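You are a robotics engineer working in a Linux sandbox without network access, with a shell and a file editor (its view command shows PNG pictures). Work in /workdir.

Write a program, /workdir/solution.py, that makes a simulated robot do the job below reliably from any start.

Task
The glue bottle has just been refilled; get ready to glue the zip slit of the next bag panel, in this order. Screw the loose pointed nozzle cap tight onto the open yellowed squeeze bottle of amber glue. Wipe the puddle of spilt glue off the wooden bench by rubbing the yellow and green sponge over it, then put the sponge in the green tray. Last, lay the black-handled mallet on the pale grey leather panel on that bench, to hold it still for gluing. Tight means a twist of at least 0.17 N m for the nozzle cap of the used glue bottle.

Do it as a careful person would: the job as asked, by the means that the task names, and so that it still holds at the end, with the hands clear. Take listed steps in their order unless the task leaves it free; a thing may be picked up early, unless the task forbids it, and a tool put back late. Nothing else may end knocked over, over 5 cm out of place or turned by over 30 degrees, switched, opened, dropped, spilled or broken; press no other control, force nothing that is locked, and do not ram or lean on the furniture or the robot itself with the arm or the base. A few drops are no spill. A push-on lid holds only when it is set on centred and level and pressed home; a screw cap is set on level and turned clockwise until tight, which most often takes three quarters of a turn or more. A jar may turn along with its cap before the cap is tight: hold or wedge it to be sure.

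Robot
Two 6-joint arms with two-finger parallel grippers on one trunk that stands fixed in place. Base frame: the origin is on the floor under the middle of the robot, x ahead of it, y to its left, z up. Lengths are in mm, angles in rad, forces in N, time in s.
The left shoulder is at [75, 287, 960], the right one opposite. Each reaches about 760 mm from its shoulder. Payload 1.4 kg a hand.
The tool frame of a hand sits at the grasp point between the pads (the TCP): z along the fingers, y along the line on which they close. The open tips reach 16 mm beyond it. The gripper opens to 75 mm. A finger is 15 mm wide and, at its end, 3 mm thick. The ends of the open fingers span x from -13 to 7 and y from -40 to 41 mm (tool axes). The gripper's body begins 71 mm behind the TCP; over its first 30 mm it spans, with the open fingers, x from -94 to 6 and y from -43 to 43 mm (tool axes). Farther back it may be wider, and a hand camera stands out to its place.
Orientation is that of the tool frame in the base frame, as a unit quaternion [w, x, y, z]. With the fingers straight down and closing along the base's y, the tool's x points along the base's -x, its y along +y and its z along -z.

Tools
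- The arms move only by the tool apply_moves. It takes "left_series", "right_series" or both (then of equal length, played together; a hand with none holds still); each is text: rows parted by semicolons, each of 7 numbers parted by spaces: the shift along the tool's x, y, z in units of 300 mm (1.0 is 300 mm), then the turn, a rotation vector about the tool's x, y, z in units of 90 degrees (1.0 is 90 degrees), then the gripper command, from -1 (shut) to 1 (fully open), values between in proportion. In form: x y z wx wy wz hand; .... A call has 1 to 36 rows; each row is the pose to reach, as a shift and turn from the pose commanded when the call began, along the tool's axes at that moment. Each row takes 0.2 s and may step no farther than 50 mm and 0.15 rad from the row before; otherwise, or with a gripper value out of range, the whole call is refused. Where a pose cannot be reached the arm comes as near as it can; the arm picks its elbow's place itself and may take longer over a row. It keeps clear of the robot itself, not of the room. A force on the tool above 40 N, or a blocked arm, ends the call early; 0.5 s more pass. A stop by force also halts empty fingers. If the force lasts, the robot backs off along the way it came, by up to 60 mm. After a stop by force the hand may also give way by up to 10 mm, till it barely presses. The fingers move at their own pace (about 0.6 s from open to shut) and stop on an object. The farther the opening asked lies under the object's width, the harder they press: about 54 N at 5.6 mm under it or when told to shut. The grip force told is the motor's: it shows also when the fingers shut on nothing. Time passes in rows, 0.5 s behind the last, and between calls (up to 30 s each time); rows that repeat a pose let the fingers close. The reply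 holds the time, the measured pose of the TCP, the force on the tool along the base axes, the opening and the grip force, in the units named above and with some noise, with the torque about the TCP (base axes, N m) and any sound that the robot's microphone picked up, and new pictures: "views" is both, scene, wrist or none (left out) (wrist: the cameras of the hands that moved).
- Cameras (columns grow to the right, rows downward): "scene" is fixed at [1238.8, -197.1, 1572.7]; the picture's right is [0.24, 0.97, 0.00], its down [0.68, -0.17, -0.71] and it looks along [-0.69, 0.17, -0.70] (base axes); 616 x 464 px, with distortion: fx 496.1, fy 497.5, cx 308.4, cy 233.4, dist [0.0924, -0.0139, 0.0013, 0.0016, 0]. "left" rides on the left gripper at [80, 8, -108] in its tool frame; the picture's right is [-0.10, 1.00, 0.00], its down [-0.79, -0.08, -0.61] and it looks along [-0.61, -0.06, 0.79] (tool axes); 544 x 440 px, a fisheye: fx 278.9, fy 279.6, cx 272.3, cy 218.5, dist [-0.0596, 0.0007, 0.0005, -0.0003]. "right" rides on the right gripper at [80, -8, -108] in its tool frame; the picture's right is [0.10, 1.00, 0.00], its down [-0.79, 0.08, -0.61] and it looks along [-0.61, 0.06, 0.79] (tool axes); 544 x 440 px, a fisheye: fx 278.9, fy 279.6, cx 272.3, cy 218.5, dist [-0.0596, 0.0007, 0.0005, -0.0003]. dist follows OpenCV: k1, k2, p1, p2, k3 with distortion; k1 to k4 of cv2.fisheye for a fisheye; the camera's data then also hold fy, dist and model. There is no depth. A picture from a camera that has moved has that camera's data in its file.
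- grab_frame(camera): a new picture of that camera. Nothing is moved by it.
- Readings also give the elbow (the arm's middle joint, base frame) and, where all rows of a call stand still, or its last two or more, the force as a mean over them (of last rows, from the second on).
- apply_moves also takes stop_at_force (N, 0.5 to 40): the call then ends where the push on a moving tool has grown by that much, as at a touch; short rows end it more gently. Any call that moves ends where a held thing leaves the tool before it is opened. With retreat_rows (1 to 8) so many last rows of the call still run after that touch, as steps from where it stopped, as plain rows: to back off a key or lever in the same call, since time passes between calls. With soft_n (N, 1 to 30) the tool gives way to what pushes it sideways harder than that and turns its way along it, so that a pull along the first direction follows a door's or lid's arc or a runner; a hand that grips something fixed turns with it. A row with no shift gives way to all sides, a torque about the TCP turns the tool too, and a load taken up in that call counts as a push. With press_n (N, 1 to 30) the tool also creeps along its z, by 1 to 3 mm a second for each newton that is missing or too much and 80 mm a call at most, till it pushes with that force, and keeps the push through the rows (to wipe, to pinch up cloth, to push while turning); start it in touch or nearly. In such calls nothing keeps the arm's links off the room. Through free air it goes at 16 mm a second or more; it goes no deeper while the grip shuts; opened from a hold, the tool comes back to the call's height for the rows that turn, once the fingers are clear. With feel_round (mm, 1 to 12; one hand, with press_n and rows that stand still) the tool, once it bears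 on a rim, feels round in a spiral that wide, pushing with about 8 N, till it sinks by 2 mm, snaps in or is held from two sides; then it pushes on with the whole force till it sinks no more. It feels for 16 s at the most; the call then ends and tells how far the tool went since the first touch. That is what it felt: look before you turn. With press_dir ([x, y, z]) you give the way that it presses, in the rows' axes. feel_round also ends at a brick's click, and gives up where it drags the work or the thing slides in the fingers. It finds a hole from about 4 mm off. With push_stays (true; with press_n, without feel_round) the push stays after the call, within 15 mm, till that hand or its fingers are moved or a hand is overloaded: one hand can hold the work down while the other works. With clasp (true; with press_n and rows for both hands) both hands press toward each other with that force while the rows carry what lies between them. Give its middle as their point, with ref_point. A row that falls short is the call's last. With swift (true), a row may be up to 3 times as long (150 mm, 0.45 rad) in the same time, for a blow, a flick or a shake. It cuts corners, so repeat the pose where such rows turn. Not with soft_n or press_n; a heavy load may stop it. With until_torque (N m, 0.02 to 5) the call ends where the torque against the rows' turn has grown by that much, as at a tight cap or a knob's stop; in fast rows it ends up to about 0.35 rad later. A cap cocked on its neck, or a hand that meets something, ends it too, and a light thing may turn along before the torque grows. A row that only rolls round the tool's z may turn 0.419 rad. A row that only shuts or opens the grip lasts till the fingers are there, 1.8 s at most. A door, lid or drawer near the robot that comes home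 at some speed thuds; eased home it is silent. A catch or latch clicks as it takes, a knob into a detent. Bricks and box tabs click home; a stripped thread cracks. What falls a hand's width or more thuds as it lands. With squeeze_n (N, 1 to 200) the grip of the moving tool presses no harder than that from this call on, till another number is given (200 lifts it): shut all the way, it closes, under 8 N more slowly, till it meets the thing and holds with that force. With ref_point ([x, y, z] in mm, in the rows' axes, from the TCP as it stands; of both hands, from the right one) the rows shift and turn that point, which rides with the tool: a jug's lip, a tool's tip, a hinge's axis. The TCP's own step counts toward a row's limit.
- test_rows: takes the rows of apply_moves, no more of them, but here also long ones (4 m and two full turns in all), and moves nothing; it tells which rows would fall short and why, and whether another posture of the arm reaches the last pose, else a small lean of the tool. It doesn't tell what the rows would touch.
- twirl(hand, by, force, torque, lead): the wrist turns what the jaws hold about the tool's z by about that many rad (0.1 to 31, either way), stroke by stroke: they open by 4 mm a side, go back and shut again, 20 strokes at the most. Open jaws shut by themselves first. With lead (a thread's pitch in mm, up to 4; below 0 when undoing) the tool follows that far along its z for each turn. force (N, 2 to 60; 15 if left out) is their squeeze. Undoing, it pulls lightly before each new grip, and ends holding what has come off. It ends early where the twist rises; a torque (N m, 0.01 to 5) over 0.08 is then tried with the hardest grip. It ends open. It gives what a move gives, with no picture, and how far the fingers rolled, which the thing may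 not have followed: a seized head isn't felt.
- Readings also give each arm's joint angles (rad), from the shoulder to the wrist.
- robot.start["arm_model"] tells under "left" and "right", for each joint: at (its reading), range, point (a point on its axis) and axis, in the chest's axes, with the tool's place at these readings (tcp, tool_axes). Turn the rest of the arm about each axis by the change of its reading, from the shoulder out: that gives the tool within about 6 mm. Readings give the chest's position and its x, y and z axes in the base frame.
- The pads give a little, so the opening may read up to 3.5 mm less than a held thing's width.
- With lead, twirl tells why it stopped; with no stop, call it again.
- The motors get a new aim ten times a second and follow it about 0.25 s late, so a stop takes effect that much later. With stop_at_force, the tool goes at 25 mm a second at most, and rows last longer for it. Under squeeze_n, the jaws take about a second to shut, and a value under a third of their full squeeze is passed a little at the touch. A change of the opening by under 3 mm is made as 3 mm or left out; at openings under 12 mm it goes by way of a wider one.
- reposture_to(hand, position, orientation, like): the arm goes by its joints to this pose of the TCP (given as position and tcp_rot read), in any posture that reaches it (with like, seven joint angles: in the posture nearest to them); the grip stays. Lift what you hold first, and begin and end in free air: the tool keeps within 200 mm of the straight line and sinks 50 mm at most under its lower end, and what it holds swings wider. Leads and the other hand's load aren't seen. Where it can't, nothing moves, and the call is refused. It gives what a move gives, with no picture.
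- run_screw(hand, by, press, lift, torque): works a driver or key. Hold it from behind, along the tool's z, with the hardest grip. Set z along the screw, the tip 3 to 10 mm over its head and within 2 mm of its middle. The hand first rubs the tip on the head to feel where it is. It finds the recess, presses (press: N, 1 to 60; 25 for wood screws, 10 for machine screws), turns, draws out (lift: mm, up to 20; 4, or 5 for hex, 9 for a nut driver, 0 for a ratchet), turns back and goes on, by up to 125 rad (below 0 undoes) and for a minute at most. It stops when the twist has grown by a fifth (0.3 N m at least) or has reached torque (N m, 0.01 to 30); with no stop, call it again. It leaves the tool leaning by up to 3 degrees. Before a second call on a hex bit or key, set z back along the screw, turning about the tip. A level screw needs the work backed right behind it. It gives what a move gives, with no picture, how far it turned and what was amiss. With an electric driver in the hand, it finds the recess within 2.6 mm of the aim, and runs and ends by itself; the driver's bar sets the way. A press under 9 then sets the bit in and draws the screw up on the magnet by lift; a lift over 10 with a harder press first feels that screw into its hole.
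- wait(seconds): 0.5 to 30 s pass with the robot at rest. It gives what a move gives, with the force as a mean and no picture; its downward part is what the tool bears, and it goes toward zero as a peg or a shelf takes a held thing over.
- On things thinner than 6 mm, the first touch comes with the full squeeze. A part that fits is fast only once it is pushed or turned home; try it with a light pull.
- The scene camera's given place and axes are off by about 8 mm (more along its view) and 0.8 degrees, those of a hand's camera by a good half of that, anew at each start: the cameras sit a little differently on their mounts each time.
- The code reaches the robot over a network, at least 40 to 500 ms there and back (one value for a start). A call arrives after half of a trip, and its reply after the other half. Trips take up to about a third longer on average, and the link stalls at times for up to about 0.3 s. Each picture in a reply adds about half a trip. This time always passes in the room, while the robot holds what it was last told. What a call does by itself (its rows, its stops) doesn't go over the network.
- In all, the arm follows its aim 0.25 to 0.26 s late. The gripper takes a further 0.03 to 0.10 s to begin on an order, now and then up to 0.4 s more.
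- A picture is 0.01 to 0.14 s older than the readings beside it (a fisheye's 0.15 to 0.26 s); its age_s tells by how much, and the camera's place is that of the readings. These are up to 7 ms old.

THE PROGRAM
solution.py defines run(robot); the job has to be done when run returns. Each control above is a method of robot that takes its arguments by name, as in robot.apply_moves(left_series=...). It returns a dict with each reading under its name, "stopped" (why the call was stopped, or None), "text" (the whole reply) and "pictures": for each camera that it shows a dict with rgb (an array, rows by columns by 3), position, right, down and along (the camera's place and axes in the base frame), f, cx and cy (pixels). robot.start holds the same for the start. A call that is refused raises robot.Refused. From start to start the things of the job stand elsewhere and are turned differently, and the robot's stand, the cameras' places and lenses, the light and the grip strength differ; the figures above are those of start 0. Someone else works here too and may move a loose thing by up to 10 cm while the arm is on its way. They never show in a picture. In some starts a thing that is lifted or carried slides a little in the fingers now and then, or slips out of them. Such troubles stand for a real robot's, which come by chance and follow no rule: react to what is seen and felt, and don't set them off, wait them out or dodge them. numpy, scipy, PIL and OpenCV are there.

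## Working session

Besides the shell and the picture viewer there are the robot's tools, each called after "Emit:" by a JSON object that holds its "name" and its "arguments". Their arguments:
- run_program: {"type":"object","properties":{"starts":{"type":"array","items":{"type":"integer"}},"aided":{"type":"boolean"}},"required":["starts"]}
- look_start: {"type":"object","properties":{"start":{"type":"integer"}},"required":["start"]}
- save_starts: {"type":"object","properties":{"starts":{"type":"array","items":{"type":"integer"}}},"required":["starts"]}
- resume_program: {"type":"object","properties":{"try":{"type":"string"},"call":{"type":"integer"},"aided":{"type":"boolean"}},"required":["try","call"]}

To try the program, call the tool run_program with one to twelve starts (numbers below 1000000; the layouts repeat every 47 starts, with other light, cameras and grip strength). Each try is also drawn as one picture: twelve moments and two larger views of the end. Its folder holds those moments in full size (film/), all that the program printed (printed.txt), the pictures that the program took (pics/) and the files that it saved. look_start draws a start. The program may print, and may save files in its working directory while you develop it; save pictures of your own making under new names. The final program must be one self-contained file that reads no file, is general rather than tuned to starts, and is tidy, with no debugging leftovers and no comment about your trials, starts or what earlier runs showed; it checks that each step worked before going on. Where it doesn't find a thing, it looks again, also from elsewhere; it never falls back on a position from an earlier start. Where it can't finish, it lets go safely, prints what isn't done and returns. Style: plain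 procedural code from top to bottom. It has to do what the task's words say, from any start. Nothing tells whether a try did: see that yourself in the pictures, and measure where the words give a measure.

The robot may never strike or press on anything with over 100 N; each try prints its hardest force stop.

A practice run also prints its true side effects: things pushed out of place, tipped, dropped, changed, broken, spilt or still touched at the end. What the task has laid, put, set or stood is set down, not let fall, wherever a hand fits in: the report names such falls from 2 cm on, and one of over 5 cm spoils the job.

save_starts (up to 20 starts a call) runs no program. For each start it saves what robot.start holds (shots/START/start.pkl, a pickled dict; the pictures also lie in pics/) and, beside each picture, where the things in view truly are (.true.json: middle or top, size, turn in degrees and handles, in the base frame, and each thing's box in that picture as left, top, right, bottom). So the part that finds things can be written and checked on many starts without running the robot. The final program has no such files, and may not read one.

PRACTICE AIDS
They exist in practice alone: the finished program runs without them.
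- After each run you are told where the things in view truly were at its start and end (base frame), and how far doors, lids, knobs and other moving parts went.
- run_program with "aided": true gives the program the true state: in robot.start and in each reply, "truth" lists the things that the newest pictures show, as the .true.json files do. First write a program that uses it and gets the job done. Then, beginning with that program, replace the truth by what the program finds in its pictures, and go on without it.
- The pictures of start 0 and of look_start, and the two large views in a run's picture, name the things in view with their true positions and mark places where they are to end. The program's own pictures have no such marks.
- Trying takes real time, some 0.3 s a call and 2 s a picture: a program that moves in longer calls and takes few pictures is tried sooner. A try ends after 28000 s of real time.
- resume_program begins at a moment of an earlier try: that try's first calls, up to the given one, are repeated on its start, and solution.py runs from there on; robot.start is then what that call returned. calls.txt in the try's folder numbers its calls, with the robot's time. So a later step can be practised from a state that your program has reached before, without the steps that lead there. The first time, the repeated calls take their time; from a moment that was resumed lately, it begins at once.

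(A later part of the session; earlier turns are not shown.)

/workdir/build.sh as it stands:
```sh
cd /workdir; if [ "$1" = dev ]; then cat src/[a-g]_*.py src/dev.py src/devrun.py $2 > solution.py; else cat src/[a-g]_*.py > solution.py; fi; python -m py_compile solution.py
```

View /workdir/runs/064_start1025/film.png

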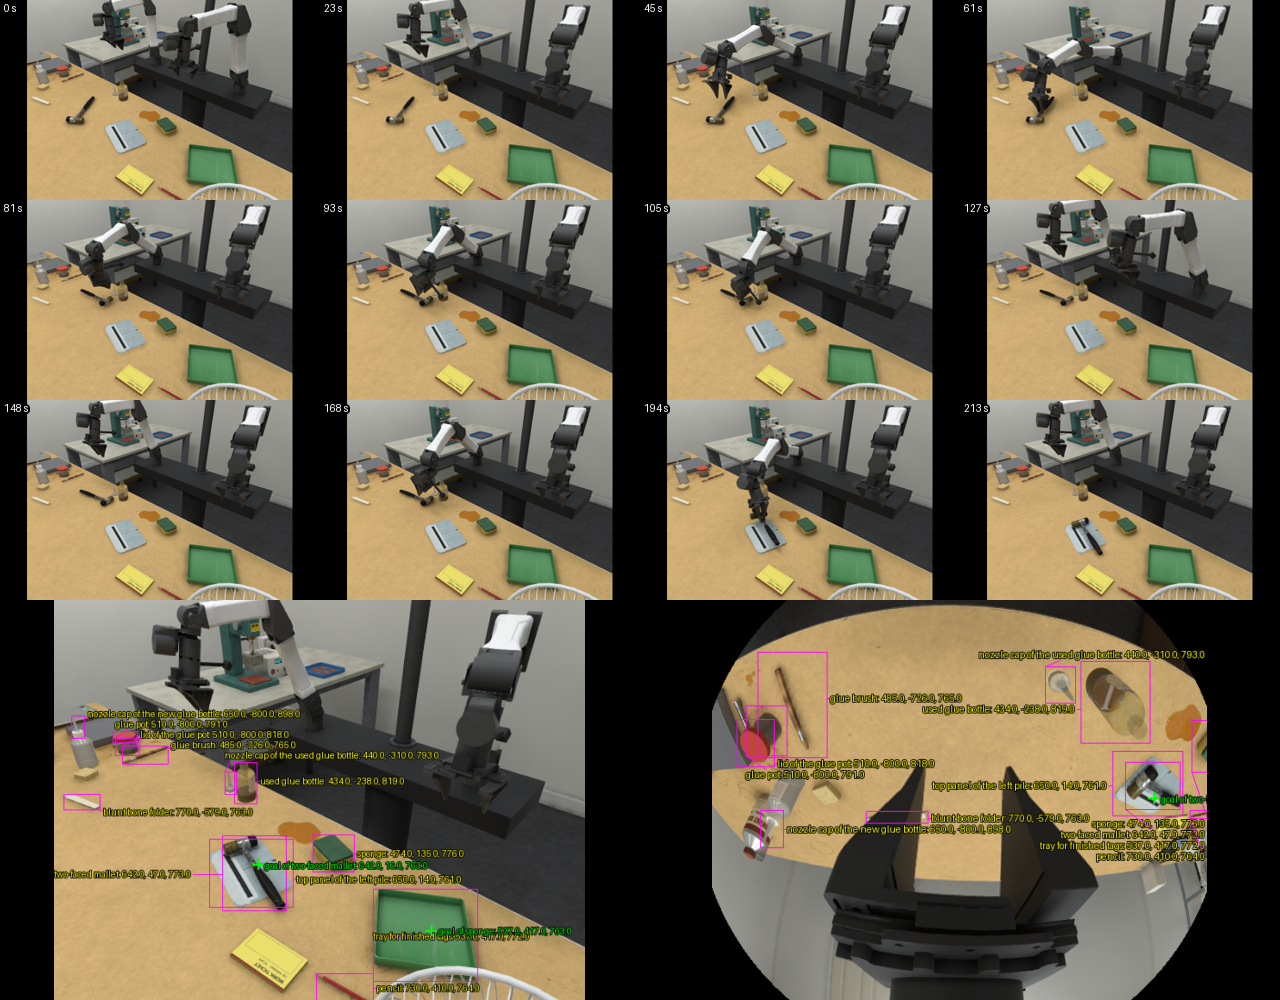

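```bash
cd /workdir && cat src/e_find.py
```

```text
# ---------------------------------------------------------------- finding the things

# Outlines of the turned things, as (height, long radius, short radius).
BOTTLE = np.array([(0, 27, 23.3), (5.5, 31.8, 27.6), (84.5, 32, 28.1), (89.5, 28.5, 24.8), (101, 15.3, 14.5),
                   (102.5, 12.5, 12.5), (118, 11.8, 11.8)])
CAP = np.array([(0, 15.8, 15.8), (15, 15.5, 15.5), (15.5, 6, 6), (23, 5.5, 5.5), (67, 2, 2)], float)
MALLET_HEAD = np.array([(0, 10.5, 10.5), (1.5, 13.3, 13.3), (5, 15, 15), (80, 15, 15), (83.5, 13.3, 13.3),
                        (85, 10.5, 10.5)])
MALLET_GRIP = np.array([(0, 8, 8), (35, 11.3, 11.3), (70, 11.8, 11.8), (130, 9.5, 9.5), (134, 7, 7)])


def contour(view, shape, foot, frame):
    """Points on the silhouette of a turned thing, their pixels, and the normals there."""
    def radii(heights):
        return (np.interp(heights, shape[:, 0], shape[:, k], 1e-3, 1e-3) for k in (1, 2))

    heights, angle = np.union1d(shape[:, 0], np.arange(0, shape[-1, 0], 2.0)), np.arange(0, 2 * np.pi, 0.04)
    a, b = radii(heights)
    X = np.stack([np.outer(a, np.cos(angle)), np.outer(b, np.sin(angle)), np.outer(heights, angle ** 0)], -1)
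    X, tangent = X.reshape(-1, 3), (np.roll(X, -1, 1) - np.roll(X, 1, 1)).reshape(-1, 3)
    for steps in (np.array([0.7, 2]), np.arange(3, 130, 2.0)):
        on_ray = X[:, None] + unit(X - (view.p - foot) @ frame)[:, None] * np.r_[steps, -steps][:, None]
        a, b = radii(on_ray[..., 2])
        keep = np.hypot(on_ray[..., 0] / a, on_ray[..., 1] / b).min(1) > 0.999
        X, tangent = X[keep], tangent[keep]
    X, tangent = X @ frame.T + foot, tangent @ frame.T
    uv = project(view, X)
    normal = unit((project(view, X + tangent) - project(view, X - tangent))[:, ::-1] * [1, -1])
    first = np.unique(np.round(uv / 2).astype(int), axis=0, return_index=True)[1]
    return X[first], uv[first], normal[first]


def edge_table(view, uv, normal, offsets):
    """How clearly the colour changes across each of these points, at each offset along its normal."""
    if not hasattr(view, "colour"):
        log = np.log(view.rgb.astype(np.float32) + 12)
        view.colour = cv2.GaussianBlur(np.dstack([log[..., 1], 2 * (log[..., 0] - log[..., 1]),
                                                  2 * (log[..., 1] - log[..., 2])]), (0, 0), 0.7)
    spots = uv[:, None] + normal[:, None] * offsets[:, None]
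    across, along = normal[:, None], normal[:, None, ::-1] * [1, -1]
    change = sum(sample(view.colour, spots + across + s * along) - sample(view.colour, spots - across + s * along)
                 for s in (-1, 0, 1)) / 3
    strength = np.linalg.norm(change, axis=-1)
    return strength / (0.06 + cv2.dilate(strength.astype(np.float32), np.ones((1, 25), np.uint8)))


def unhidden(view, uv):
    return sample(view.free, uv) > 0.9


def fit_round(views, shape, foot, reach, frame=np.eye(3), ways=np.eye(3)[:2]):
    """Shift a round thing along these ways till its silhouettes lie on edges. Gives its foot and the fit, 0 to 1."""
    foot, offsets = np.array(foot, float), np.arange(-30, 30.01, 0.25)
    for span in (reach, min(reach, 2.0)):
        steps = np.linspace(-span, span, 33 if len(ways) < 3 else 17)
        shifts = np.array(list(itertools.product(steps, repeat=len(ways)))) @ ways
        total, count = 0, 0
        for view in views:
            X, uv, normal = contour(view, shape, foot, frame)
            keep = unhidden(view, uv)
            X, uv, normal = X[keep], uv[keep], normal[keep]
            if len(X):
                rate = np.stack([((project(view, X + e) - uv) * normal).sum(1) for e in np.eye(3)])
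                index = np.clip(np.round((shifts @ rate - offsets[0]) / 0.25), 0, len(offsets) - 1).astype(int)
                total = total + edge_table(view, uv, normal, offsets)[np.arange(len(X)), index].sum(1)
                count += len(X)
        if count < 20:
            return foot, 0.0
        foot = foot + shifts[total.argmax()]
    return foot, total.max() / count


# How it looks from above: (colour, height, blocks that show it, width of the band round them that does not).
LOOKS = {"bottle": [("amber", height, [(0, 0, 30, 30, 30, 0)], 14) for height in (3, 25, 50, 75)],
         "cap": [("pale", 15, [(0, 0, 15, 15, 15, 0)], 14), ("other", 8, [(0, 0, 17, 17, 17, 0)], 14),
                 ("other", 36, [(0, 0, 3, 3, 3, 0)], 0)],
         "sponge": [("green", 28, BLOCKS["sponge"], 12)],
         "tray": [("green", 24, BLOCKS["tray"], 14)],
         "panel": [("pale", 4, BLOCKS["panel"], 14)],
         "mallet": [("solid", 15, BLOCKS["mallet"], 12), ("dark", 13, BLOCKS["mallet"][2:], 10)]}
SYMMETRY = {"bottle": 0, "cap": 0, "sponge": np.pi, "tray": np.pi / 2, "panel": np.pi, "mallet": 2 * np.pi}


def sort_pixels(view):
    """Class the view's pixels by colour, and note which of them the robot does not hide."""
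    red, yellow, light = view.red, view.yellow, view.light
    kinds = {"green": red < -0.35, "dark": (light < -0.9) & (red > -0.35), "glue": (red > 0.11) & (yellow > 0.28),
             "pale": (yellow < -0.12) & (red > -0.35) & (light > -0.7),
             "amber": (light + yellow.clip(None, 0) < -0.16) & (light > -1.25) & (red > -0.12) & (yellow < 0.25),
             "other": (np.abs(red) > 0.09) | (np.abs(yellow) > 0.11) | (light < -0.45), "any": np.isfinite(light),
             "foam": (red > -0.25) & (yellow > 0.1)}
    kinds["solid"] = kinds["other"] & ~(kinds["pale"] & (light > -0.5))
    view.kinds = {kind: 2 * mask.astype(np.float32) - 1 for kind, mask in kinds.items()}
    rows, columns = np.indices(red.shape)
    field = view.fx * 0.97 if view.fisheye else np.inf
    view.free = (np.hypot(columns - view.cx, rows - view.cy) < field).astype(np.float32)
    for arm in world.arms.values():
        q, hand = view.bodies[arm.name]
        balls = body_balls(arm, q + arm.bias, hand)
        balls = balls[balls[:, 2] - balls[:, 3] < max(view.p[2], BENCH + 175)]     # higher ones are behind the things
        X = (balls[:, :3] - view.p) @ view.R
        for uv, radius, far, ahead in zip(to_pixels(view, X), balls[:, 3], np.linalg.norm(X, axis=1), X[:, 2]):
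            if far > radius + 30 and ahead > 0:
                cv2.circle(view.free, (int(uv[0]), int(uv[1])), int(view.fx * (radius + 3) / far + 3), 0, -1)
    return view


def votes(views, kind, xy, height):
    """How far the views agree, -1 to 1, that these places at that height show that colour; 0 where none sees."""
    X = at(xy, height).astype(np.float32)
    total, weights = 0, 0.03
    for view in views:
        uv = project(view, X)
        pixel = ((X - view.p.astype(np.float32)) ** 2).sum(-1) / (view.fx * float(view.p[2] - BENCH - height))
        weight = sample(view.free, uv) / (1 + (pixel / 2) ** 2)
        total, weights = total + weight * sample(view.kinds[kind], uv), weights + weight
    return total / weights


def lattice(middle, half, cell):
    x, y = (np.arange(-(h // cell), h // cell + 1) * cell for h in np.broadcast_to(half, 2))
    return (np.stack(np.meshgrid(x, y, indexing="ij"), -1) + middle).astype(np.float32)


def stencil(xy, blocks, band):
    """Weights that sum to 1 in size: above 0 on the blocks, below 0 in the band round them."""
    d = outside(xy, blocks).min(-1)
    inner, outer = np.clip(0.5 - d / 2, 0, 1), np.clip(0.5 + d / 2, 0, 1) * (d < band) * (band > 0)
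    return ((inner / inner.sum() - outer / (outer.sum() + 1e-6)) / (2 if band else 1)).astype(np.float32)


def judged(name, views, xy, yaw):
    """A thing supposed at a place, with how much of it the views see and how well they bear it out."""
    size = max(np.hypot(abs(b[0]) + b[2], b[3]) for b in BLOCKS[name]) + 16
    own = lattice(0, size, 2.0)
    score, seen = 0, 0
    for kind, height, blocks, band in LOOKS[name]:
        weights = stencil(own, blocks, band) / len(LOOKS[name])
        spots = xy + spin(own[weights != 0], yaw)
        score += votes(views, kind, spots, height) @ weights[weights != 0]
        seen += votes(views, "any", spots, height) @ np.abs(weights[weights != 0])
    return SimpleNamespace(name=name, xy=np.array(xy, float), yaw=yaw, base=0.0, fit=1.0, seen=seen,
                           score=score / (0.3 + 0.7 * seen))


def candidates(name, views, middle, half, count):
    """The places and turns at which the views look most like the thing, best first."""
    size = max(np.hypot(abs(b[0]) + b[2], b[3]) for b in BLOCKS[name]) + 16
    cell = 2.0 if size < 70 else 4.0
    xy, own = lattice(middle, half + size, cell), lattice(0, size, cell)
    layers = [votes(views, kind, xy, height) for kind, height, _, _ in LOOKS[name]]
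    yaws = np.arange(0, SYMMETRY[name] + 1e-3, 14 / size)
    scores = np.array([sum(cv2.filter2D(layer, -1, stencil(spin(own, -yaw), *look[2:]), borderType=cv2.BORDER_CONSTANT)
                           for layer, look in zip(layers, LOOKS[name])) for yaw in yaws])
    best = np.where((np.abs(xy - middle) <= half).all(-1), scores.max(0), -np.inf)
    found = []
    for _ in range(count):
        i, j = np.unravel_index(best.argmax(), best.shape)
        found.append(judged(name, views, xy[i, j], yaws[scores[:, i, j].argmax()]))
        best[np.linalg.norm(xy - xy[i, j], axis=-1) < 30] = -np.inf
    return found


def fit_flat(thing, views):
    """Refine the place and turn of a low thing till its outline lies on the edges of its colours."""
    own = lattice(0, 150, 2.0).reshape(-1, 2)
    parts = []
    for kind, height, blocks, _ in LOOKS[thing.name]:
        layer = cv2.GaussianBlur(votes(views, kind, lattice(thing.xy, 170, 1.0), height), (0, 0), 1.2)
        d = outside(own, blocks).min(-1)
        parts.append((layer, own[np.abs(d) < 6], -np.tanh(d[np.abs(d) < 6])))

    def misfit(x):
        return -sum((sample(layer, (spin(xy, thing.yaw + x[2] / 60) + x[:2] + 170)[:, ::-1]) * sign).mean()
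                    for layer, xy, sign in parts)

    x = minimize(misfit, np.zeros(3), method="Nelder-Mead",
                 options=dict(initial_simplex=np.vstack([np.zeros(3), 3 * np.eye(3)]), xatol=0.1, fatol=1e-3)).x
    thing.xy, thing.yaw = thing.xy + x[:2], thing.yaw + x[2] / 60


def nearest_views(views, xy):
    """The three views that show a place most finely; those in which it is hidden come last."""
    def coarseness(view):
        shown = unhidden(view, project(view, [at(xy, height) for height in (0, 40, 80)])).mean()
        return np.linalg.norm(view.p - at(xy, 0)) / view.fx / (shown + 0.01)

    return sorted(views, key=coarseness)[:3]


def fit_upright(thing, views, doubt=20):
    """Refine the place of the cap or the bottle, and the oval bottle's turn, by their silhouettes."""
    views = nearest_views(views, thing.xy)
    shape, foot, oval = (CAP if thing.name == "cap" else BOTTLE), at(thing.xy, thing.base), 0.0
    for reach, turns in ((doubt, [0]), (min(doubt, 6), (0, 60, 120)), (2.5, (0, -30, 30, -15, 15))):
        yaws = oval + np.radians(turns if thing.name == "bottle" else [0])
        fits = [(*fit_round(views, shape, foot, reach, about_up(yaw)), yaw) for yaw in yaws]
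        foot, thing.fit, oval = max(fits, key=lambda fit: fit[1])
    thing.xy = foot[:2]


def fit_mallet(thing, views, doubt=30):
    """Refine the mallet's place by the silhouettes of its head and its grip."""
    views = nearest_views(views, thing.xy)
    for shifts in (lattice(0, [doubt, doubt / 2], 14.0).reshape(-1, 2), np.zeros((1, 2))):
        along, across, up = about_up(thing.yaw).T
        ways = np.array([along, across])
        ends = at(thing.xy, thing.base + 15) + (shifts - [109, 42.5]) @ ways
        heads = [fit_round(views, MALLET_HEAD, end, 8, np.c_[up, along, across], ways) for end in ends]
        end, head_fit = max(heads, key=lambda fit: fit[1])
        head = end + 42.5 * across
        grip = head + 99 * along - 3.5 * up
        grip, grip_fit = fit_round(views, MALLET_GRIP, grip, 16, np.c_[across, up, along], ways[1:])
        thing.yaw += np.arctan2((grip - head) @ across, 166)
        thing.xy, thing.fit = head[:2] + 109 * heading(thing.yaw), (2 * head_fit + grip_fit) / 3


# ---------------------------------------------------------------- keeping track of the things

LEAST = {"bottle": 0.25, "cap": 0.6, "sponge": 0.55, "tray": 0.5, "panel": 0.42, "mallet": 0.3}   # score of a find
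FITS = {"bottle": fit_upright, "cap": fit_upright, "mallet": fit_mallet}      # of the things known by their silhouettes
TRAY_FLOOR, PANEL_TOP = 3.0, 3.0
CAP_FOOT = 106.0                   # height of the screwed-on cap's lower edge
WHOLE_BENCH = np.array([600, -50]), np.array([330, 600])      # its middle and half its size


def known(name):
    if name not in world.things:
        raise Trouble(f"the {name} has not been found")
    return world.things[name]


def find(name, views, middle, half):
    """The thing as the views show it within half of a place, or None."""
    found = candidates(name, views, middle, half, 3 if name in FITS else 1)
    found = [thing for thing in found if thing.score > LEAST[name]]
    for thing in found:
        FITS.get(name, fit_flat)(thing, views)
    return max((thing for thing in found if thing.fit > 0.55), key=lambda thing: thing.score + thing.fit, default=None)


def beyond(name, xy):
    """How far these places lie outside a flat thing, below 0 if they lie over it."""
    return outside(spin(xy - known(name).xy, -known(name).yaw), BLOCKS[name])[..., 0]


def in_place(thing, views):
    """The thing judged where it was last seen, and whether the views show it there."""
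    same = judged(thing.name, views, thing.xy, thing.yaw)
    if thing.name not in FITS:
        return same, same.score > LEAST[thing.name]
    FITS[thing.name](same, views, 3)
    return same, same.fit > 0.55 and same.score > LEAST[thing.name] - 0.15


def move_to(thing, new):
    """Give a thing a new place. Tells the change in mm."""
    twist = wrapped(new.yaw - thing.yaw, SYMMETRY[thing.name] or 2 * np.pi)
    change = np.linalg.norm(new.xy - thing.xy) + 60 * abs(twist)
    thing.xy, thing.yaw = new.xy, thing.yaw + twist
    if thing.name == "bottle" and capped():
        world.things["cap"].xy = new.xy
    return change


def refind(name, views):
    """Bring a thing's place up to date. Tells the change in mm."""
    thing = known(name)
    same, there = in_place(thing, views)
    new, margin = find(name, views, thing.xy, 130), 0.1 if name in FITS else 0.02
    if there and (not new or new.score + 2 * new.fit < same.score + 2 * same.fit + margin):
        new = same
    if not new:
        raise Trouble(f"the {name} is not where it was")
    return move_to(thing, new)


def capped():
    return "cap" in world.things and world.things["cap"].base > 50


def cap_on_bottle(views):
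    """Whether a view that has the bottle's neck in plain sight shows the cap's outline there."""
    foot = at(known("bottle").xy, CAP_FOOT + 3)
    return any(fit_round([view], CAP, foot, 8, ways=np.eye(3))[1] > 0.58 for view in views
               if unhidden(view, contour(view, CAP, foot, np.eye(3))[1]).mean() > 0.7)


def check_on(names, views):
    """Find these things again, and any other that has plainly been moved. Tells the largest change in mm."""
    changes = [0.0] + [refind(name, views) for name in names]
    for thing in world.things.values():
        if thing.name not in names and (thing.name != "cap" or not capped()):
            same, there = in_place(thing, views)
            new = None if there or same.seen < 0.6 else find(thing.name, views, thing.xy, 130)
            if new and new.seen > 0.6 and new.score + new.fit > same.score + same.fit + 0.3:
                changes.append(move_to(thing, new))
    return max(changes)


def glue_shown(views, xy):
    """The views' votes for glue at these places, without what the amber bottle hides."""
    views = copy.deepcopy(views)
    for view in views:
        for height in range(10, 110, 10):
            X = at(known("bottle").xy, height)
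            radius = view.fx * 38 / np.linalg.norm(X - view.p)
            cv2.circle(view.free, tuple(int(c) for c in project(view, X)), int(radius), 0, -1)
    return votes(views, "glue", xy, 0)


def find_puddle(views):
    """Places 2 mm apart that cover the largest patch of glue on the bench, or None."""
    xy = lattice(*WHOLE_BENCH, 2.0)
    mask = (glue_shown(views, xy) > 0.2).astype(np.uint8)
    mask = cv2.morphologyEx(mask, cv2.MORPH_OPEN, np.ones((3, 3), np.uint8))
    mask = cv2.morphologyEx(mask, cv2.MORPH_CLOSE, np.ones((7, 7), np.uint8))
    count, labels, stats, _ = cv2.connectedComponentsWithStats(mask)
    if count < 2 or stats[1:, cv2.CC_STAT_AREA].max() < 300:
        return None
    return xy[labels == 1 + stats[1:, cv2.CC_STAT_AREA].argmax()]


def take_stock(views):
    """Search the whole bench for everything."""
    world.things.pop("cap", None)
    for name in BLOCKS:
        thing = find(name, views, *WHOLE_BENCH)
        if thing:
            world.things[name] = thing
            if name in ("sponge", "mallet") and "panel" in world.things and beyond("panel", thing.xy) < 40:
                thing.base = PANEL_TOP
    if "bottle" not in world.things:
        return
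    if (world.screwed or "cap" not in world.things) and cap_on_bottle(views):
        world.things["cap"] = SimpleNamespace(name="cap", xy=known("bottle").xy, yaw=0.0, base=CAP_FOOT)
    if world.puddle is None:
        world.puddle = world.glue = find_puddle(views)


def look_round():
    """Look over the whole bench again from all lookouts."""
    views = []
    for arm in world.arms.values():
        for index in range(3):
            go_to_lookout(arm, index)
            views.append(look(arm))
    take_stock([view for view in views if view.located] + [look_from_scene()])
```

```bash
cd /workdir && sh build.sh && python tmp/lint.py; awk 'length>120' solution.py | wc -l; wc -l solution.py; grep -n "open(\|pickle\|truth\|say(" solution.py
```

```text
attrs never read set()
0
1949 solution.py
```

Emit:
{"name": "run_program", "arguments": {"starts": [2001,2002,2003,2004,2005,2006]}}

```text
start 2001: the program ran to its end; ended at 646 s after 369 calls; force stops 0; side effects: none; picture: runs/065_start2001/film.png
truly, at the start (base frame, mm): used glue bottle middle [577.0, -216.0, 819.0], turned 18.0 degrees; sponge middle [514.0, 205.0, 776.0]; tray for finished tags top [518.0, 371.0, 763.0], turned -90.0 degrees; two-faced mallet middle [649.0, -524.0, 772.0], turned 0.0 degrees; top panel of the left pile middle [700.0, 14.0, 763.0], its own corners [[661.0, 128.0, 764.0], [599.0, -53.0, 762.0], [724.0, -96.0, 763.0], [786.0, 86.0, 762.0]], 100% lying open; nozzle cap of the used glue bottle middle [490.0, -310.0, 793.0], turned -90.0 degrees
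truly, at the end (base frame, mm): used glue bottle middle [570.0, -218.0, 819.0], turned 16.0 degrees; sponge middle [514.0, 367.0, 780.0]; tray for finished tags top [518.0, 371.0, 763.0], turned -90.0 degrees; two-faced mallet middle [688.0, 43.0, 773.0], turned 161.0 degrees; top panel of the left pile middle [701.0, 13.0, 761.0], its own corners [[662.0, 128.0, 761.0], [600.0, -53.0, 761.0], [725.0, -96.0, 761.0], [787.0, 85.0, 761.0]], 100% lying open; tray for finished tags middle [518.0, 371.0, 772.0], turned -90.0 degrees; nozzle cap of the used glue bottle middle [570.0, -218.0, 898.0], turned 153.0 degrees; glue brush middle [535.0, -726.0, 765.0], turned -87.0 degrees; lid of the glue pot middle [560.0, -800.0, 818.0], turned -90.0 degrees; glue pot middle [560.0, -800.0, 791.0], turned -90.0 degrees
Done: cap tight, spill wiped, sponge in the tray, mallet on the panel.

start 2002: the program ran to its end; ended at 609 s after 335 calls; force stops 0; side effects: none; picture: runs/065_start2002/film.png
truly, at the start (base frame, mm): used glue bottle middle [537.0, -178.0, 819.0], turned -113.0 degrees; sponge middle [442.0, 84.0, 776.0]; tray for finished tags top [582.0, 255.0, 763.0], turned 174.0 degrees; two-faced mallet middle [603.0, -505.0, 772.0], turned -12.0 degrees; top panel of the left pile middle [700.0, -36.0, 763.0], its own corners [[661.0, 78.0, 764.0], [599.0, -103.0, 762.0], [724.0, -146.0, 763.0], [786.0, 36.0, 762.0]], 100% lying open; nozzle cap of the used glue bottle middle [490.0, -360.0, 793.0], turned -90.0 degrees; tray for finished tags middle [582.0, 255.0, 772.0], turned 174.0 degrees
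truly, at the end (base frame, mm): used glue bottle middle [538.0, -176.0, 819.0], turned -115.0 degrees; sponge middle [582.0, 254.0, 780.0]; tray for finished tags top [582.0, 255.0, 763.0], turned 174.0 degrees; two-faced mallet middle [691.0, -3.0, 773.0], turned 161.0 degrees; top panel of the left pile middle [700.0, -36.0, 761.0], its own corners [[661.0, 79.0, 761.0], [599.0, -102.0, 761.0], [724.0, -146.0, 761.0], [786.0, 36.0, 761.0]], 100% lying open; nozzle cap of the used glue bottle middle [538.0, -176.0, 898.0], turned -174.0 degrees; tray for finished tags middle [582.0, 255.0, 772.0], turned 174.0 degrees; glue brush middle [535.0, -776.0, 765.0], turned -87.0 degrees
Done: cap tight, spill wiped, sponge in the tray, mallet on the panel.

start 2003: the program ran to its end; ended at 602 s after 366 calls; force stops 0; side effects: none; picture: runs/065_start2003/film.png
truly, at the start (base frame, mm): used glue bottle middle [516.0, -208.0, 819.0], turned 128.0 degrees; sponge middle [465.0, 173.0, 776.0]; tray for finished tags top [509.0, 460.0, 763.0], turned -143.0 degrees; two-faced mallet middle [821.0, -299.0, 772.0], turned 84.0 degrees; top panel of the left pile middle [650.0, 64.0, 763.0], its own corners [[611.0, 178.0, 764.0], [549.0, -3.0, 762.0], [674.0, -46.0, 763.0], [736.0, 136.0, 762.0]], 100% lying open; nozzle cap of the used glue bottle middle [440.0, -260.0, 793.0], turned -90.0 degrees; glue brush middle [485.0, -676.0, 765.0], turned -87.0 degrees; lid of the glue pot middle [510.0, -750.0, 818.0], turned -90.0 degrees; glue pot middle [510.0, -750.0, 791.0], turned -90.0 degrees
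truly, at the end (base frame, mm): used glue bottle middle [517.0, -205.0, 819.0], turned 128.0 degrees; sponge middle [506.0, 457.0, 780.0]; tray for finished tags top [509.0, 460.0, 763.0], turned -143.0 degrees; two-faced mallet middle [652.0, 78.0, 773.0], turned 144.0 degrees; top panel of the left pile middle [651.0, 64.0, 761.0], its own corners [[612.0, 179.0, 762.0], [550.0, -2.0, 761.0], [675.0, -45.0, 761.0], [737.0, 136.0, 761.0]], 100% lying open; tray for finished tags middle [509.0, 460.0, 772.0], turned -143.0 degrees; nozzle cap of the used glue bottle middle [517.0, -205.0, 898.0], turned -126.0 degrees; glue brush middle [485.0, -676.0, 765.0], turned -87.0 degrees; lid of the glue pot middle [510.0, -750.0, 818.0], turned -90.0 degrees; glue pot middle [510.0, -750.0, 791.0], turned -90.0 degrees; nozzle cap of the new glue bottle middle [650.0, -750.0, 898.0], turned -70.0 degrees; pencil middle [730.0, 460.0, 764.0], turned -80.0 degrees; crepe rubber block middle [690.0, -670.0, 769.0], turned -70.0 degrees; new glue bottle middle [650.0, -750.0, 819.0], turned -70.0 degrees; blunt bone folder middle [770.0, -529.0, 763.0], turned -78.0 degrees; steel star stamp middle [480.0, -819.0, 767.0], turned -90.0 degrees
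truly, parts that move: drying fan speed dial turns from 0 (shut) to 120 (open) degrees: 0 at the start, 0 to 0 on the way, 0 at the end
Done: cap tight, spill wiped, sponge in the tray, mallet on the panel.

start 2004: the program ran to its end; ended at 556 s after 290 calls; force stops 0; side effects: none; picture: runs/065_start2004/film.png
truly, at the start (base frame, mm): used glue bottle middle [478.0, -188.0, 819.0], turned 44.0 degrees; sponge middle [437.0, 171.0, 776.0]; tray for finished tags top [533.0, 389.0, 763.0], turned 58.0 degrees; two-faced mallet middle [567.0, -488.0, 772.0], turned 27.0 degrees; top panel of the left pile middle [600.0, 14.0, 763.0], its own corners [[561.0, 129.0, 764.0], [499.0, -53.0, 762.0], [624.0, -96.0, 763.0], [686.0, 86.0, 762.0]], 100% lying open; nozzle cap of the used glue bottle middle [390.0, -310.0, 793.0], turned -90.0 degrees; tray for finished tags middle [533.0, 389.0, 772.0], turned 58.0 degrees
truly, at the end (base frame, mm): used glue bottle middle [474.0, -186.0, 819.0], turned 42.0 degrees; sponge middle [534.0, 388.0, 780.0]; tray for finished tags top [533.0, 389.0, 763.0], turned 58.0 degrees; two-faced mallet middle [593.0, 47.0, 773.0], turned 161.0 degrees; top panel of the left pile middle [600.0, 14.0, 761.0], its own corners [[561.0, 128.0, 761.0], [498.0, -53.0, 761.0], [624.0, -96.0, 761.0], [686.0, 85.0, 761.0]], 100% lying open; tray for finished tags middle [533.0, 389.0, 772.0], turned 58.0 degrees; nozzle cap of the used glue bottle middle [474.0, -186.0, 898.0], turned -151.0 degrees; glue brush middle [435.0, -726.0, 765.0], turned -87.0 degrees; pencil middle [680.0, 410.0, 764.0], turned -80.0 degrees; lid of the glue pot middle [460.0, -800.0, 818.0], turned -90.0 degrees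; blunt bone folder middle [720.0, -579.0, 763.0], turned -78.0 degrees; glue pot middle [460.0, -800.0, 791.0], turned -90.0 degrees; nozzle cap of the new glue bottle middle [600.0, -800.0, 898.0], turned -70.0 degrees; crepe rubber block middle [640.0, -720.0, 769.0], turned -70.0 degrees; rubber stamp middle [770.0, 410.0, 799.0], turned -85.0 degrees; pad of work tickets middle [730.0, 235.0, 763.0], turned -84.0 degrees
truly, parts that move: drying fan speed dial turns from 0 (shut) to 120 (open) degrees: 0 at the start, 0 to 0 on the way, 0 at the end; drying fan vanes turns from 0 (shut) to 180 (open) degrees: 0 at the start, 0 to 0 on the way, 0 at the end
Done: cap tight, spill wiped, sponge in the tray, mallet on the panel.

start 2005: the program ran to its end; ended at 574 s after 315 calls; force stops 0; side effects: none; picture: runs/065_start2005/film.png
truly, at the start (base frame, mm): used glue bottle middle [445.0, -218.0, 819.0], turned -140.0 degrees; sponge middle [488.0, 163.0, 776.0]; tray for finished tags top [448.0, 372.0, 763.0], turned 176.0 degrees; two-faced mallet middle [620.0, -314.0, 772.0], turned -21.0 degrees; top panel of the left pile middle [650.0, 14.0, 763.0], its own corners [[611.0, 128.0, 764.0], [549.0, -53.0, 762.0], [674.0, -96.0, 763.0], [736.0, 86.0, 762.0]], 100% lying open; nozzle cap of the used glue bottle middle [440.0, -310.0, 793.0], turned -90.0 degrees; glue brush middle [485.0, -726.0, 765.0], turned -87.0 degrees; tray for finished tags middle [448.0, 372.0, 772.0], turned 176.0 degrees; lid of the glue pot middle [510.0, -800.0, 818.0], turned -90.0 degrees
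truly, at the end (base frame, mm): used glue bottle middle [444.0, -220.0, 819.0], turned -142.0 degrees; sponge middle [446.0, 371.0, 780.0]; tray for finished tags top [448.0, 372.0, 763.0], turned 176.0 degrees; two-faced mallet middle [640.0, 38.0, 773.0], turned 160.0 degrees; top panel of the left pile middle [651.0, 14.0, 761.0], its own corners [[611.0, 128.0, 761.0], [550.0, -53.0, 761.0], [675.0, -95.0, 761.0], [736.0, 86.0, 761.0]], 100% lying open; tray for finished tags middle [448.0, 372.0, 772.0], turned 176.0 degrees; nozzle cap of the used glue bottle middle [444.0, -220.0, 898.0], turned -155.0 degrees; glue brush middle [485.0, -726.0, 765.0], turned -87.0 degrees; lid of the glue pot middle [510.0, -800.0, 818.0], turned -90.0 degrees; pencil middle [730.0, 410.0, 764.0], turned -80.0 degrees; glue pot middle [510.0, -800.0, 791.0], turned -90.0 degrees; nozzle cap of the new glue bottle middle [650.0, -800.0, 898.0], turned -70.0 degrees
Done: cap tight, spill wiped, sponge in the tray, mallet on the panel.

start 2006: the program ran to its end; ended at 765 s after 435 calls; force stops 0; side effects: none; picture: runs/065_start2006/film.png
truly, at the start (base frame, mm): used glue bottle middle [503.0, -184.0, 819.0], turned -44.0 degrees; sponge middle [468.0, 174.0, 776.0]; tray for finished tags top [569.0, 392.0, 763.0], turned -49.0 degrees; two-faced mallet middle [738.0, -367.0, 772.0], turned 78.0 degrees; top panel of the left pile middle [650.0, 64.0, 763.0], its own corners [[611.0, 178.0, 764.0], [549.0, -3.0, 762.0], [674.0, -46.0, 763.0], [736.0, 136.0, 762.0]], 100% lying open; nozzle cap of the used glue bottle middle [440.0, -260.0, 793.0], turned -90.0 degrees; glue brush middle [485.0, -676.0, 765.0], turned -87.0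 degrees; lid of the glue pot middle [510.0, -750.0, 818.0], turned -90.0 degrees; tray for finished tags middle [569.0, 392.0, 772.0], turned -49.0 degrees; glue pot middle [510.0, -750.0, 791.0], turned -90.0 degrees
truly, at the end (base frame, mm): used glue bottle middle [501.0, -186.0, 819.0], turned -47.0 degrees; sponge middle [570.0, 390.0, 780.0]; tray for finished tags top [569.0, 392.0, 763.0], turned -49.0 degrees; two-faced mallet middle [656.0, 80.0, 773.0], turned 145.0 degrees; top panel of the left pile middle [650.0, 64.0, 761.0], its own corners [[612.0, 179.0, 762.0], [549.0, -1.0, 761.0], [674.0, -45.0, 761.0], [737.0, 136.0, 761.0]], 100% lying open; tray for finished tags middle [569.0, 392.0, 772.0], turned -49.0 degrees; nozzle cap of the used glue bottle middle [501.0, -186.0, 898.0], turned -153.0 degrees; glue brush middle [485.0, -676.0, 765.0], turned -87.0 degrees; lid of the glue pot middle [510.0, -750.0, 818.0], turned -90.0 degrees; glue pot middle [510.0, -750.0, 791.0], turned -90.0 degrees; nozzle cap of the new glue bottle middle [650.0, -750.0, 898.0], turned -70.0 degrees; pencil middle [730.0, 460.0, 764.0], turned -80.0 degrees; crepe rubber block middle [690.0, -670.0, 769.0], turned -70.0 degrees; new glue bottle middle [650.0, -750.0, 819.0], turned -70.0 degrees; steel star stamp middle [480.0, -819.0, 767.0], turned -90.0 degrees; blunt bone folder middle [770.0, -529.0, 763.0], turned -78.0 degrees
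truly, parts that move: drying fan speed dial turns from 0 (shut) to 120 (open) degrees: 0 at the start, 0 to 0 on the way, 0 at the end
the right arm stopped: stopped in row 8 (right hand): the held thing left the tool; the commanded pose is now the measured one; trying again
the right arm stopped: stopped in row 8 (right hand): the held thing left the tool; the commanded pose is now the measured one; trying again
the right arm stopped: stopped in row 10 (right hand): the held thing left the tool; the commanded pose is now the measured one; trying again
Done: cap tight, spill wiped, sponge in the tray, mallet on the panel.
```

View /workdir/runs/065_start2006/film.png

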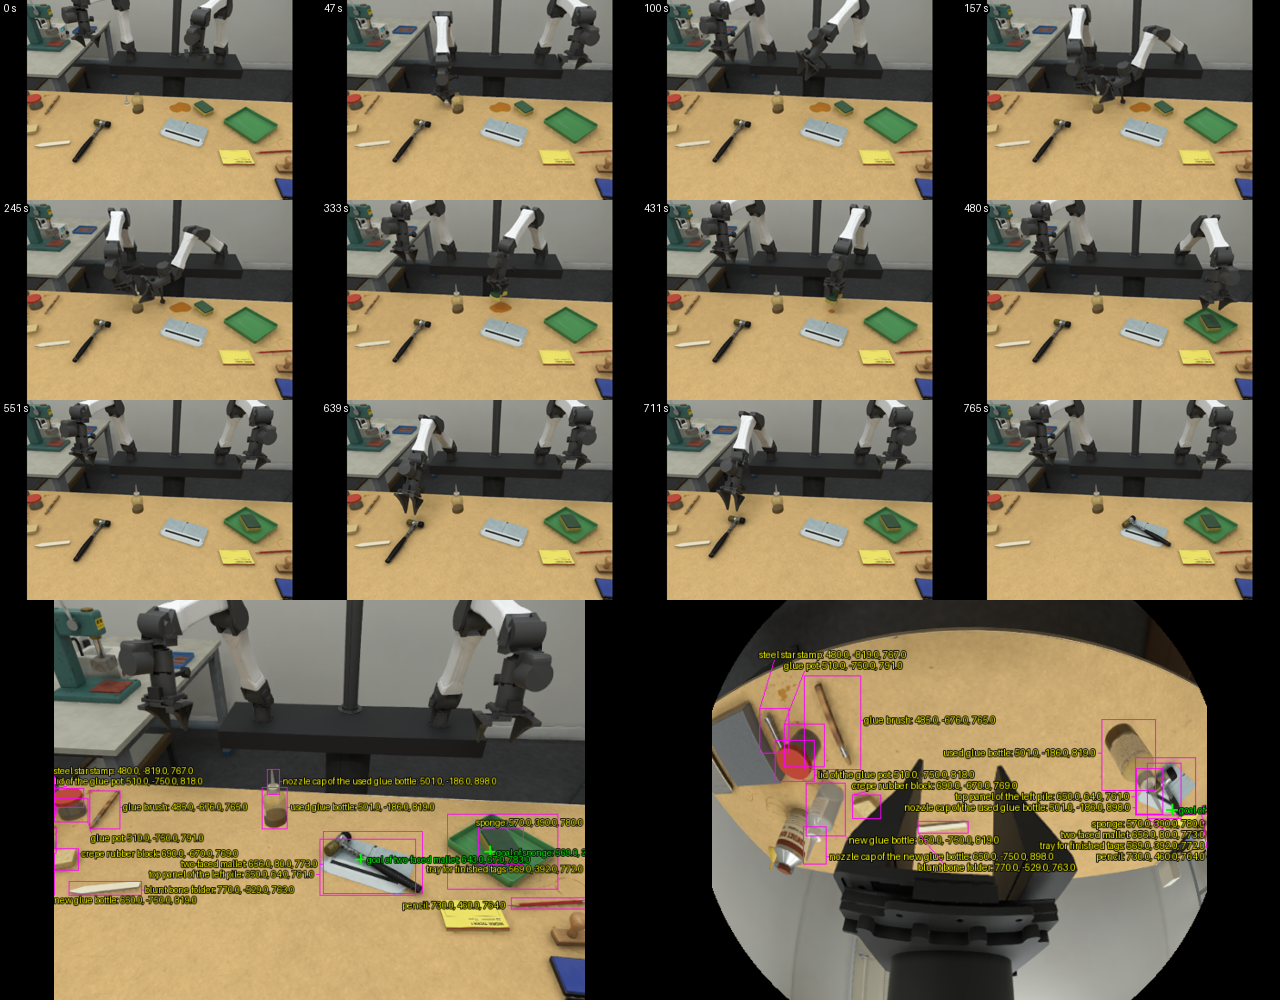

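```bash
cd /workdir && ls runs/065_start2006 runs/065_start2006/film; sed -n 270,440p runs/065_start2006/calls.txt | cut -c1-150 | grep -n "" | sed -n 1,175p | cut -d: -f2- | cut -c1-130
```

```text
runs/065_start2006:
calls.txt
film
film.png
pics
printed.txt
solution.py

runs/065_start2006/film:
00_0s.png
01_47s.png
02_100s.png
03_157s.png
04_245s.png
05_333s.png
06_431s.png
07_480s.png
08_551s.png
09_639s.png
10_711s.png
11_765s.png
270 449.1 s apply_moves
271 455.3 s apply_moves
272 455.4 s grab_frame
273 462.6 s apply_moves
274 462.7 s grab_frame
275 466.7 s apply_moves
276 466.8 s grab_frame
277 467.2 s grab_frame
278 468.9 s apply_moves
279 469.9 s apply_moves
280 470.9 s apply_moves
281 472.1 s apply_moves
282 473.1 s apply_moves
283 474.0 s apply_moves
284 475.0 s apply_moves
285 477.2 s apply_moves
286 479.4 s apply_moves
287 479.5 s grab_frame
288 479.9 s grab_frame
289 483.1 s apply_moves
290 483.2 s grab_frame
291 487.4 s apply_moves
292 491.8 s apply_moves
293 491.8 s grab_frame
294 492.3 s grab_frame
295 496.2 s apply_moves
296 497.4 s apply_moves
297 497.4 s grab_frame
298 497.9 s grab_frame
299 501.9 s apply_moves
300 502.9 s apply_moves
301 503.9 s apply_moves
302 504.9 s apply_moves
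303 505.9 s apply_moves
304 506.8 s apply_moves
305 507.8 s apply_moves
306 509.4 s apply_moves
307 511.8 s apply_moves
308 512.6 s reposture_to
309 514.3 s apply_moves
310 515.9 s apply_moves
311 520.1 s apply_moves
312 521.5 s apply_moves
313 523.0 s apply_moves
314 525.0 s apply_moves
315 529.4 s apply_moves
316 529.5 s grab_frame
317 533.1 s apply_moves
318 533.2 s grab_frame
319 537.6 s apply_moves
320 537.7 s grab_frame
321 542.2 s apply_moves
322 542.3 s grab_frame
323 545.6 s apply_moves
324 545.6 s grab_frame
325 550.2 s apply_moves
326 550.2 s grab_frame
327 551.0 s grab_frame
328 560.3 s apply_moves
329 564.7 s apply_moves
330 564.8 s grab_frame
331 565.3 s grab_frame
332 569.4 s apply_moves
333 570.5 s apply_moves
334 570.6 s grab_frame
335 571.0 s grab_frame
336 574.9 s apply_moves
337 575.8 s apply_moves
338 576.8 s apply_moves
339 577.8 s apply_moves
340 578.7 s apply_moves
341 579.7 s apply_moves
342 580.6 s apply_moves
343 582.4 s apply_moves
344 585.0 s apply_moves
345 587.2 s apply_moves
346 587.9 s reposture_to
347 589.5 s apply_moves
348 591.1 s apply_moves
349 594.5 s apply_moves
350 595.8 s apply_moves
351 597.4 s apply_moves
352 599.3 s apply_moves
353 603.7 s apply_moves
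354 603.8 s grab_frame
355 607.5 s apply_moves
356 607.5 s grab_frame
357 611.8 s apply_moves
358 611.8 s grab_frame
359 616.4 s apply_moves
360 616.4 s grab_frame
361 619.7 s apply_moves
362 619.8 s grab_frame
363 624.4 s apply_moves
364 624.4 s grab_frame
365 625.1 s grab_frame
366 634.2 s apply_moves
367 638.2 s apply_moves
368 638.2 s grab_frame
369 638.7 s grab_frame
370 642.5 s apply_moves
371 643.7 s apply_moves
372 643.8 s grab_frame
373 644.3 s grab_frame
374 647.9 s apply_moves
375 648.9 s apply_moves
376 650.0 s apply_moves
377 651.0 s apply_moves
378 652.0 s apply_moves
379 653.0 s apply_moves
380 654.0 s apply_moves
381 655.5 s apply_moves
382 658.4 s apply_moves
383 659.2 s reposture_to
384 660.9 s apply_moves
385 662.5 s apply_moves
386 666.3 s apply_moves
387 667.7 s apply_moves
388 669.2 s apply_moves
389 671.2 s apply_moves
390 675.6 s apply_moves
391 675.6 s grab_frame
392 679.3 s apply_moves
393 679.3 s grab_frame
394 683.8 s apply_moves
395 683.8 s grab_frame
396 688.4 s apply_moves
397 688.4 s grab_frame
398 691.8 s apply_moves
399 691.8 s grab_frame
400 696.2 s apply_moves
401 696.2 s grab_frame
402 696.9 s grab_frame
403 706.6 s apply_moves
404 711.0 s apply_moves
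405 711.0 s grab_frame
406 711.5 s grab_frame
407 715.5 s apply_moves
408 716.6 s apply_moves
409 716.7 s grab_frame
410 717.1 s grab_frame
411 721.0 s apply_moves
412 721.9 s apply_moves
413 723.1 s apply_moves
414 724.1 s apply_moves
415 725.0 s apply_moves
416 726.0 s apply_moves
417 727.0 s apply_moves
418 728.7 s apply_moves
419 731.3 s apply_moves
420 739.3 s apply_moves
421 741.8 s apply_moves
422 741.9 s grab_frame
423 742.2 s grab_frame
424 744.2 s apply_moves
425 745.3 s apply_moves
426 746.3 s apply_moves
427 747.4 s apply_moves
428 748.4 s apply_moves
429 749.6 s apply_moves
430 751.1 s apply_moves
431 753.3 s apply_moves
432 760.2 s apply_moves
433 760.2 s grab_frame
434 761.0 s grab_frame
435 764.9 s apply_moves
```

```bash
cd /workdir && cat src/dev.py; sed -n 1,69p src/devrun.py; grep -l "held thing left" runs/*/printed.txt | wc -l; grep -c "held thing left" runs/0[3-9]*/printed.txt | grep -v ":0"; grep -h "held thing left" runs/0[3-9]*/printed.txt | cut -c1-50 | sort | uniq -c
```

```text
# ---- dev
import pickle, time as _t
np.set_printoptions(precision=2,suppress=True,linewidth=170)
CALLS=[]; VIEWS=[]
class Spy:
    def __init__(s,r): s.r=r; s.start=r.start; s.Refused=r.Refused
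    def __getattr__(s,n):
        f=getattr(s.r,n)
        def g(**k):
            o=f(**k); CALLS.append((n,k,o)); return o
        return g
_mv=make_view
def make_view(p,n):
    v=_mv(p,n); v.call=len(CALLS); v.told=(v.p,v.R); VIEWS.append(v)
    if len(VIEWS)>20:
        for k in ('kinds','red','yellow','light','colour','free','wood'): vars(VIEWS[-12]).pop(k,None)
    return v
def dump():
    keep=('name','rgb','p','R','fx','fy','cx','cy','dist','fisheye','located','q','call','support','told','bodies')
    pickle.dump(dict(start=world.robot.start,calls=CALLS,views=[{k:getattr(v,k) for k in keep if hasattr(v,k)} for v in VIEWS],arms=world.arms,looks=globals().get("LOOKS_LOG"),grain=world.grain,weight=world.weight),open('log.pkl','wb'))
def thing(name):
    return [t for t in world.robot.start['truth'] if t['name'].startswith(name) and 'centre' in t][0]
def deg(R,R0=None): return np.degrees(rotvec(R@(FINGERS_DOWN if R0 is None else R0).T))
def tr(name):
    return [t for t in world.read['truth'] if t['name'].startswith(name) and 'centre' in t]
def st(arm,tag='',name=None):
    p,R=tool_pose(arm); r=world.read; n=arm.name
    print(len(CALLS),tag,(p-[0,0,760]).round(1),'z',R[:,2].round(2),'op',r[n+'_opening'],'F',r[n+'_wrist_force'],'T',r[n+'_torque'],*[(t['centre'],t.get('yaw'),t.get('tilt')) for t in (tr(name) if name else [])])
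import traceback, functools
NAMES=dict(bottle='used',cap='nozz',sponge='spon',tray='tray',panel='top pan',mallet='two')
TRUTH={}
def tru(n):
    for r in [world.robot.start]+[c[2] for c in CALLS][::-1][:0]: pass
    for r in [c[2] for c in CALLS[::-1]]+[world.robot.start]:
        for t in r.get('truth',[]):
            if t['name'].startswith(NAMES[n]) and 'centre' in t: return '%s y%s t%s'%([int(c) for c in t['centre']],t.get('yaw'),t.get('tilt'))
    return ''
def say(*a): print('[%d]'%len(CALLS),*a,flush=True)
def fmt(x):
    if isinstance(x,SimpleNamespace):
        if hasattr(x,'bias'): return x.name
        if hasattr(x,'width'): return 'G(%s p%s z%s c%.1f)'%(x.name,x.p.round(0),x.R[:,2].round(2),x.cost)
        if hasattr(x,'xy'): return 'P(%s %.0f b%.0f%s)'%(x.xy.round(1),np.degrees(x.yaw),x.base,' s%.2f f%.2f v%.2f'%(x.score,x.fit,x.seen) if hasattr(x,'score') else '')
        return 'view(%s,%s)'%(x.name,x.located)
    if isinstance(x,(list,tuple)): return '['+', '.join(fmt(y) for y in (x if len(x)<6 else list(x[:3])+list(x[-1:])))+']'
    if isinstance(x,np.ndarray): return str(x.round(1)) if x.size<7 else 'arr%d'%len(x)
    if isinstance(x,float): return '%.2f'%x
    if callable(x) or isinstance(x,dict): return '.'
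    return str(x)
def spy(name,extra=None,args=True):
    f=globals()[name]
    def g(*a,**k):
        t=_t.process_time(); r=f(*a,**k); t=_t.process_time()-t
        say(name,' '.join(fmt(x) for x in a) if args else '','->',fmt(r),extra(*a) if extra else '','%.1fs'%t if t>1.5 else ''); return r
    globals()[name]=g
def armstate(arm,*a):
    p,R=tool_pose(arm); r=world.read; n=arm.name
    return 'tcp%s op%s F%s'%((p-[0,0,760]).round(1),r[n+'_opening'],r[n+'_wrist_force'])
_find=find; LOOKS_LOG=[]
def find(name,views,middle,half):
    r=_find(name,views,middle,half); LOOKS_LOG.append((len(CALLS),name,[v.call for v in views],np.array(middle),half,r and dict(vars(r)))); return r
_ip=in_place; IP=[]
def in_place(t,views):
    r=_ip(t,views); IP.append((len(CALLS),t.name,r[0].score,r[0].fit,r[0].seen,r[1])); return r
def check_extra(name,views):
    l=[x for x in LOOKS_LOG if x[0]==len(CALLS)]
    return ' '.join('%s%s%.2f%s'%(x[1][:3],'=' if x[5] else '!',x[2],'/%.2f'%x[3] if x[3]!=1 else '') for x in IP if x[0]==len(CALLS))+' | '+' '.join('%s:%s'%(x[1][:3],'-' if x[5] is None else '%.2f/%.2f'%(x[5]['score'],x[5]['fit'])) for x in l)+''.join(' now '+fmt(world.things[n])+' true '+tru(n) for n in name)
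spy('check_on',check_extra); spy('lower',lambda arm,g,*a:armstate(arm)+' '+tru(g.name)); spy('shut_on',lambda arm,g:armstate(arm)+' '+tru(g.name))
spy('take_stock',lambda v:' '.join(n+fmt(t)+' true '+tru(n)+'\n' for n,t in world.things.items())+fmt(world.glue),False)
for n in ('cap_in_hand','cap_on_bottle','centre_on_cap','sponge_in_tray','find_neck','best_hold','best_slide','glue_left','usable','refind'):
    if n!='refind': spy(n,(lambda *a:fmt(world.things.get('cap'))+tru('cap')) if 'cap' in n else None,False)
spy('read_twist',lambda arm:'yaw %.0f '%np.degrees(direction(-tool_pose(arm)[1][:,0]))+armstate(arm)+tru('cap')+tru('bottle'),False)
spy('let_go',lambda arm,p:armstate(arm)); spy('rub',armstate,False); spy('check_hold',lambda arm:armstate(arm)+tru(arm.load.name))
_fu=fit_upright
_lb=learn_bias
def learn_bias(arm,view):
    p,R=tool_pose(arm); _lb(arm,view)
    if world.things: say('   bias',arm.name,pose_gap(*tool_pose(arm),p,R).round(1),view.support)
spy('lay_mallet',lambda:'overhang %.0f '%overhang(known('mallet'))+fmt(known('mallet'))+fmt(known('panel'))+tru('mallet')+tru('panel'))
spy('hold_bottle',lambda arm,o:armstate(arm)+tru('bottle'))
_route=route
def route(arm,start,goal):
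    r=_route(arm,start,goal); say('route',arm.name,(chain(arm,goal)[0]-[0,0,760]).round(0),'lift %.2f'%(goal[1]-r[-2][1] if len(r)>1 else 0)); return r
spy('best_wipe',None,False); spy('cap_stroke',None,False); spy('anchor',lambda arm:'adrift %s'%arm.adrift)
import os
_print=print; OUT=open('out.txt','w')
def print(*a,**k):
    _print(*a,file=OUT,flush=True)
    if not str(a[0]).startswith('['): _print(*a)
_run=run
def run(robot):
    t=_t.process_time()
    try: _run(Spy(robot))
    except Exception: print(traceback.format_exc()[-900:])
    finally:
        say('cpu %.0f'%(_t.process_time()-t),'pictures',len(VIEWS),'time',world.read['time_s']); dump()
spy('shift_off_puddle',lambda arm:armstate(arm)+fmt(known('bottle'))+' gap %.0f'%(cdist([known('bottle').xy],world.puddle).min()-32))
17
runs/033_start356/printed.txt:1
runs/035_start314/printed.txt:1
runs/035_start315/printed.txt:1
runs/038_start316/printed.txt:1
runs/049_start568/printed.txt:1
runs/049_start615/printed.txt:1
runs/051_start498/printed.txt:2
runs/052_start313/printed.txt:1
runs/054_start732/printed.txt:1
runs/055_start734/printed.txt:2
runs/057_start1002/printed.txt:1
runs/057_start1004/printed.txt:1
runs/064_start1001/printed.txt:2
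runs/064_start1025/printed.txt:1
runs/065_start2006/printed.txt:3
      2 the left arm stopped: stopped in row 2 (left hand)
      2 the right arm stopped: stopped in row 10 (right ha
      1 the right arm stopped: stopped in row 26 (right ha
      3 the right arm stopped: stopped in row 4 (right han
      1 the right arm stopped: stopped in row 7 (right han
      9 the right arm stopped: stopped in row 8 (right han
      2 the right arm stopped: stopped in row 9 (right han
```

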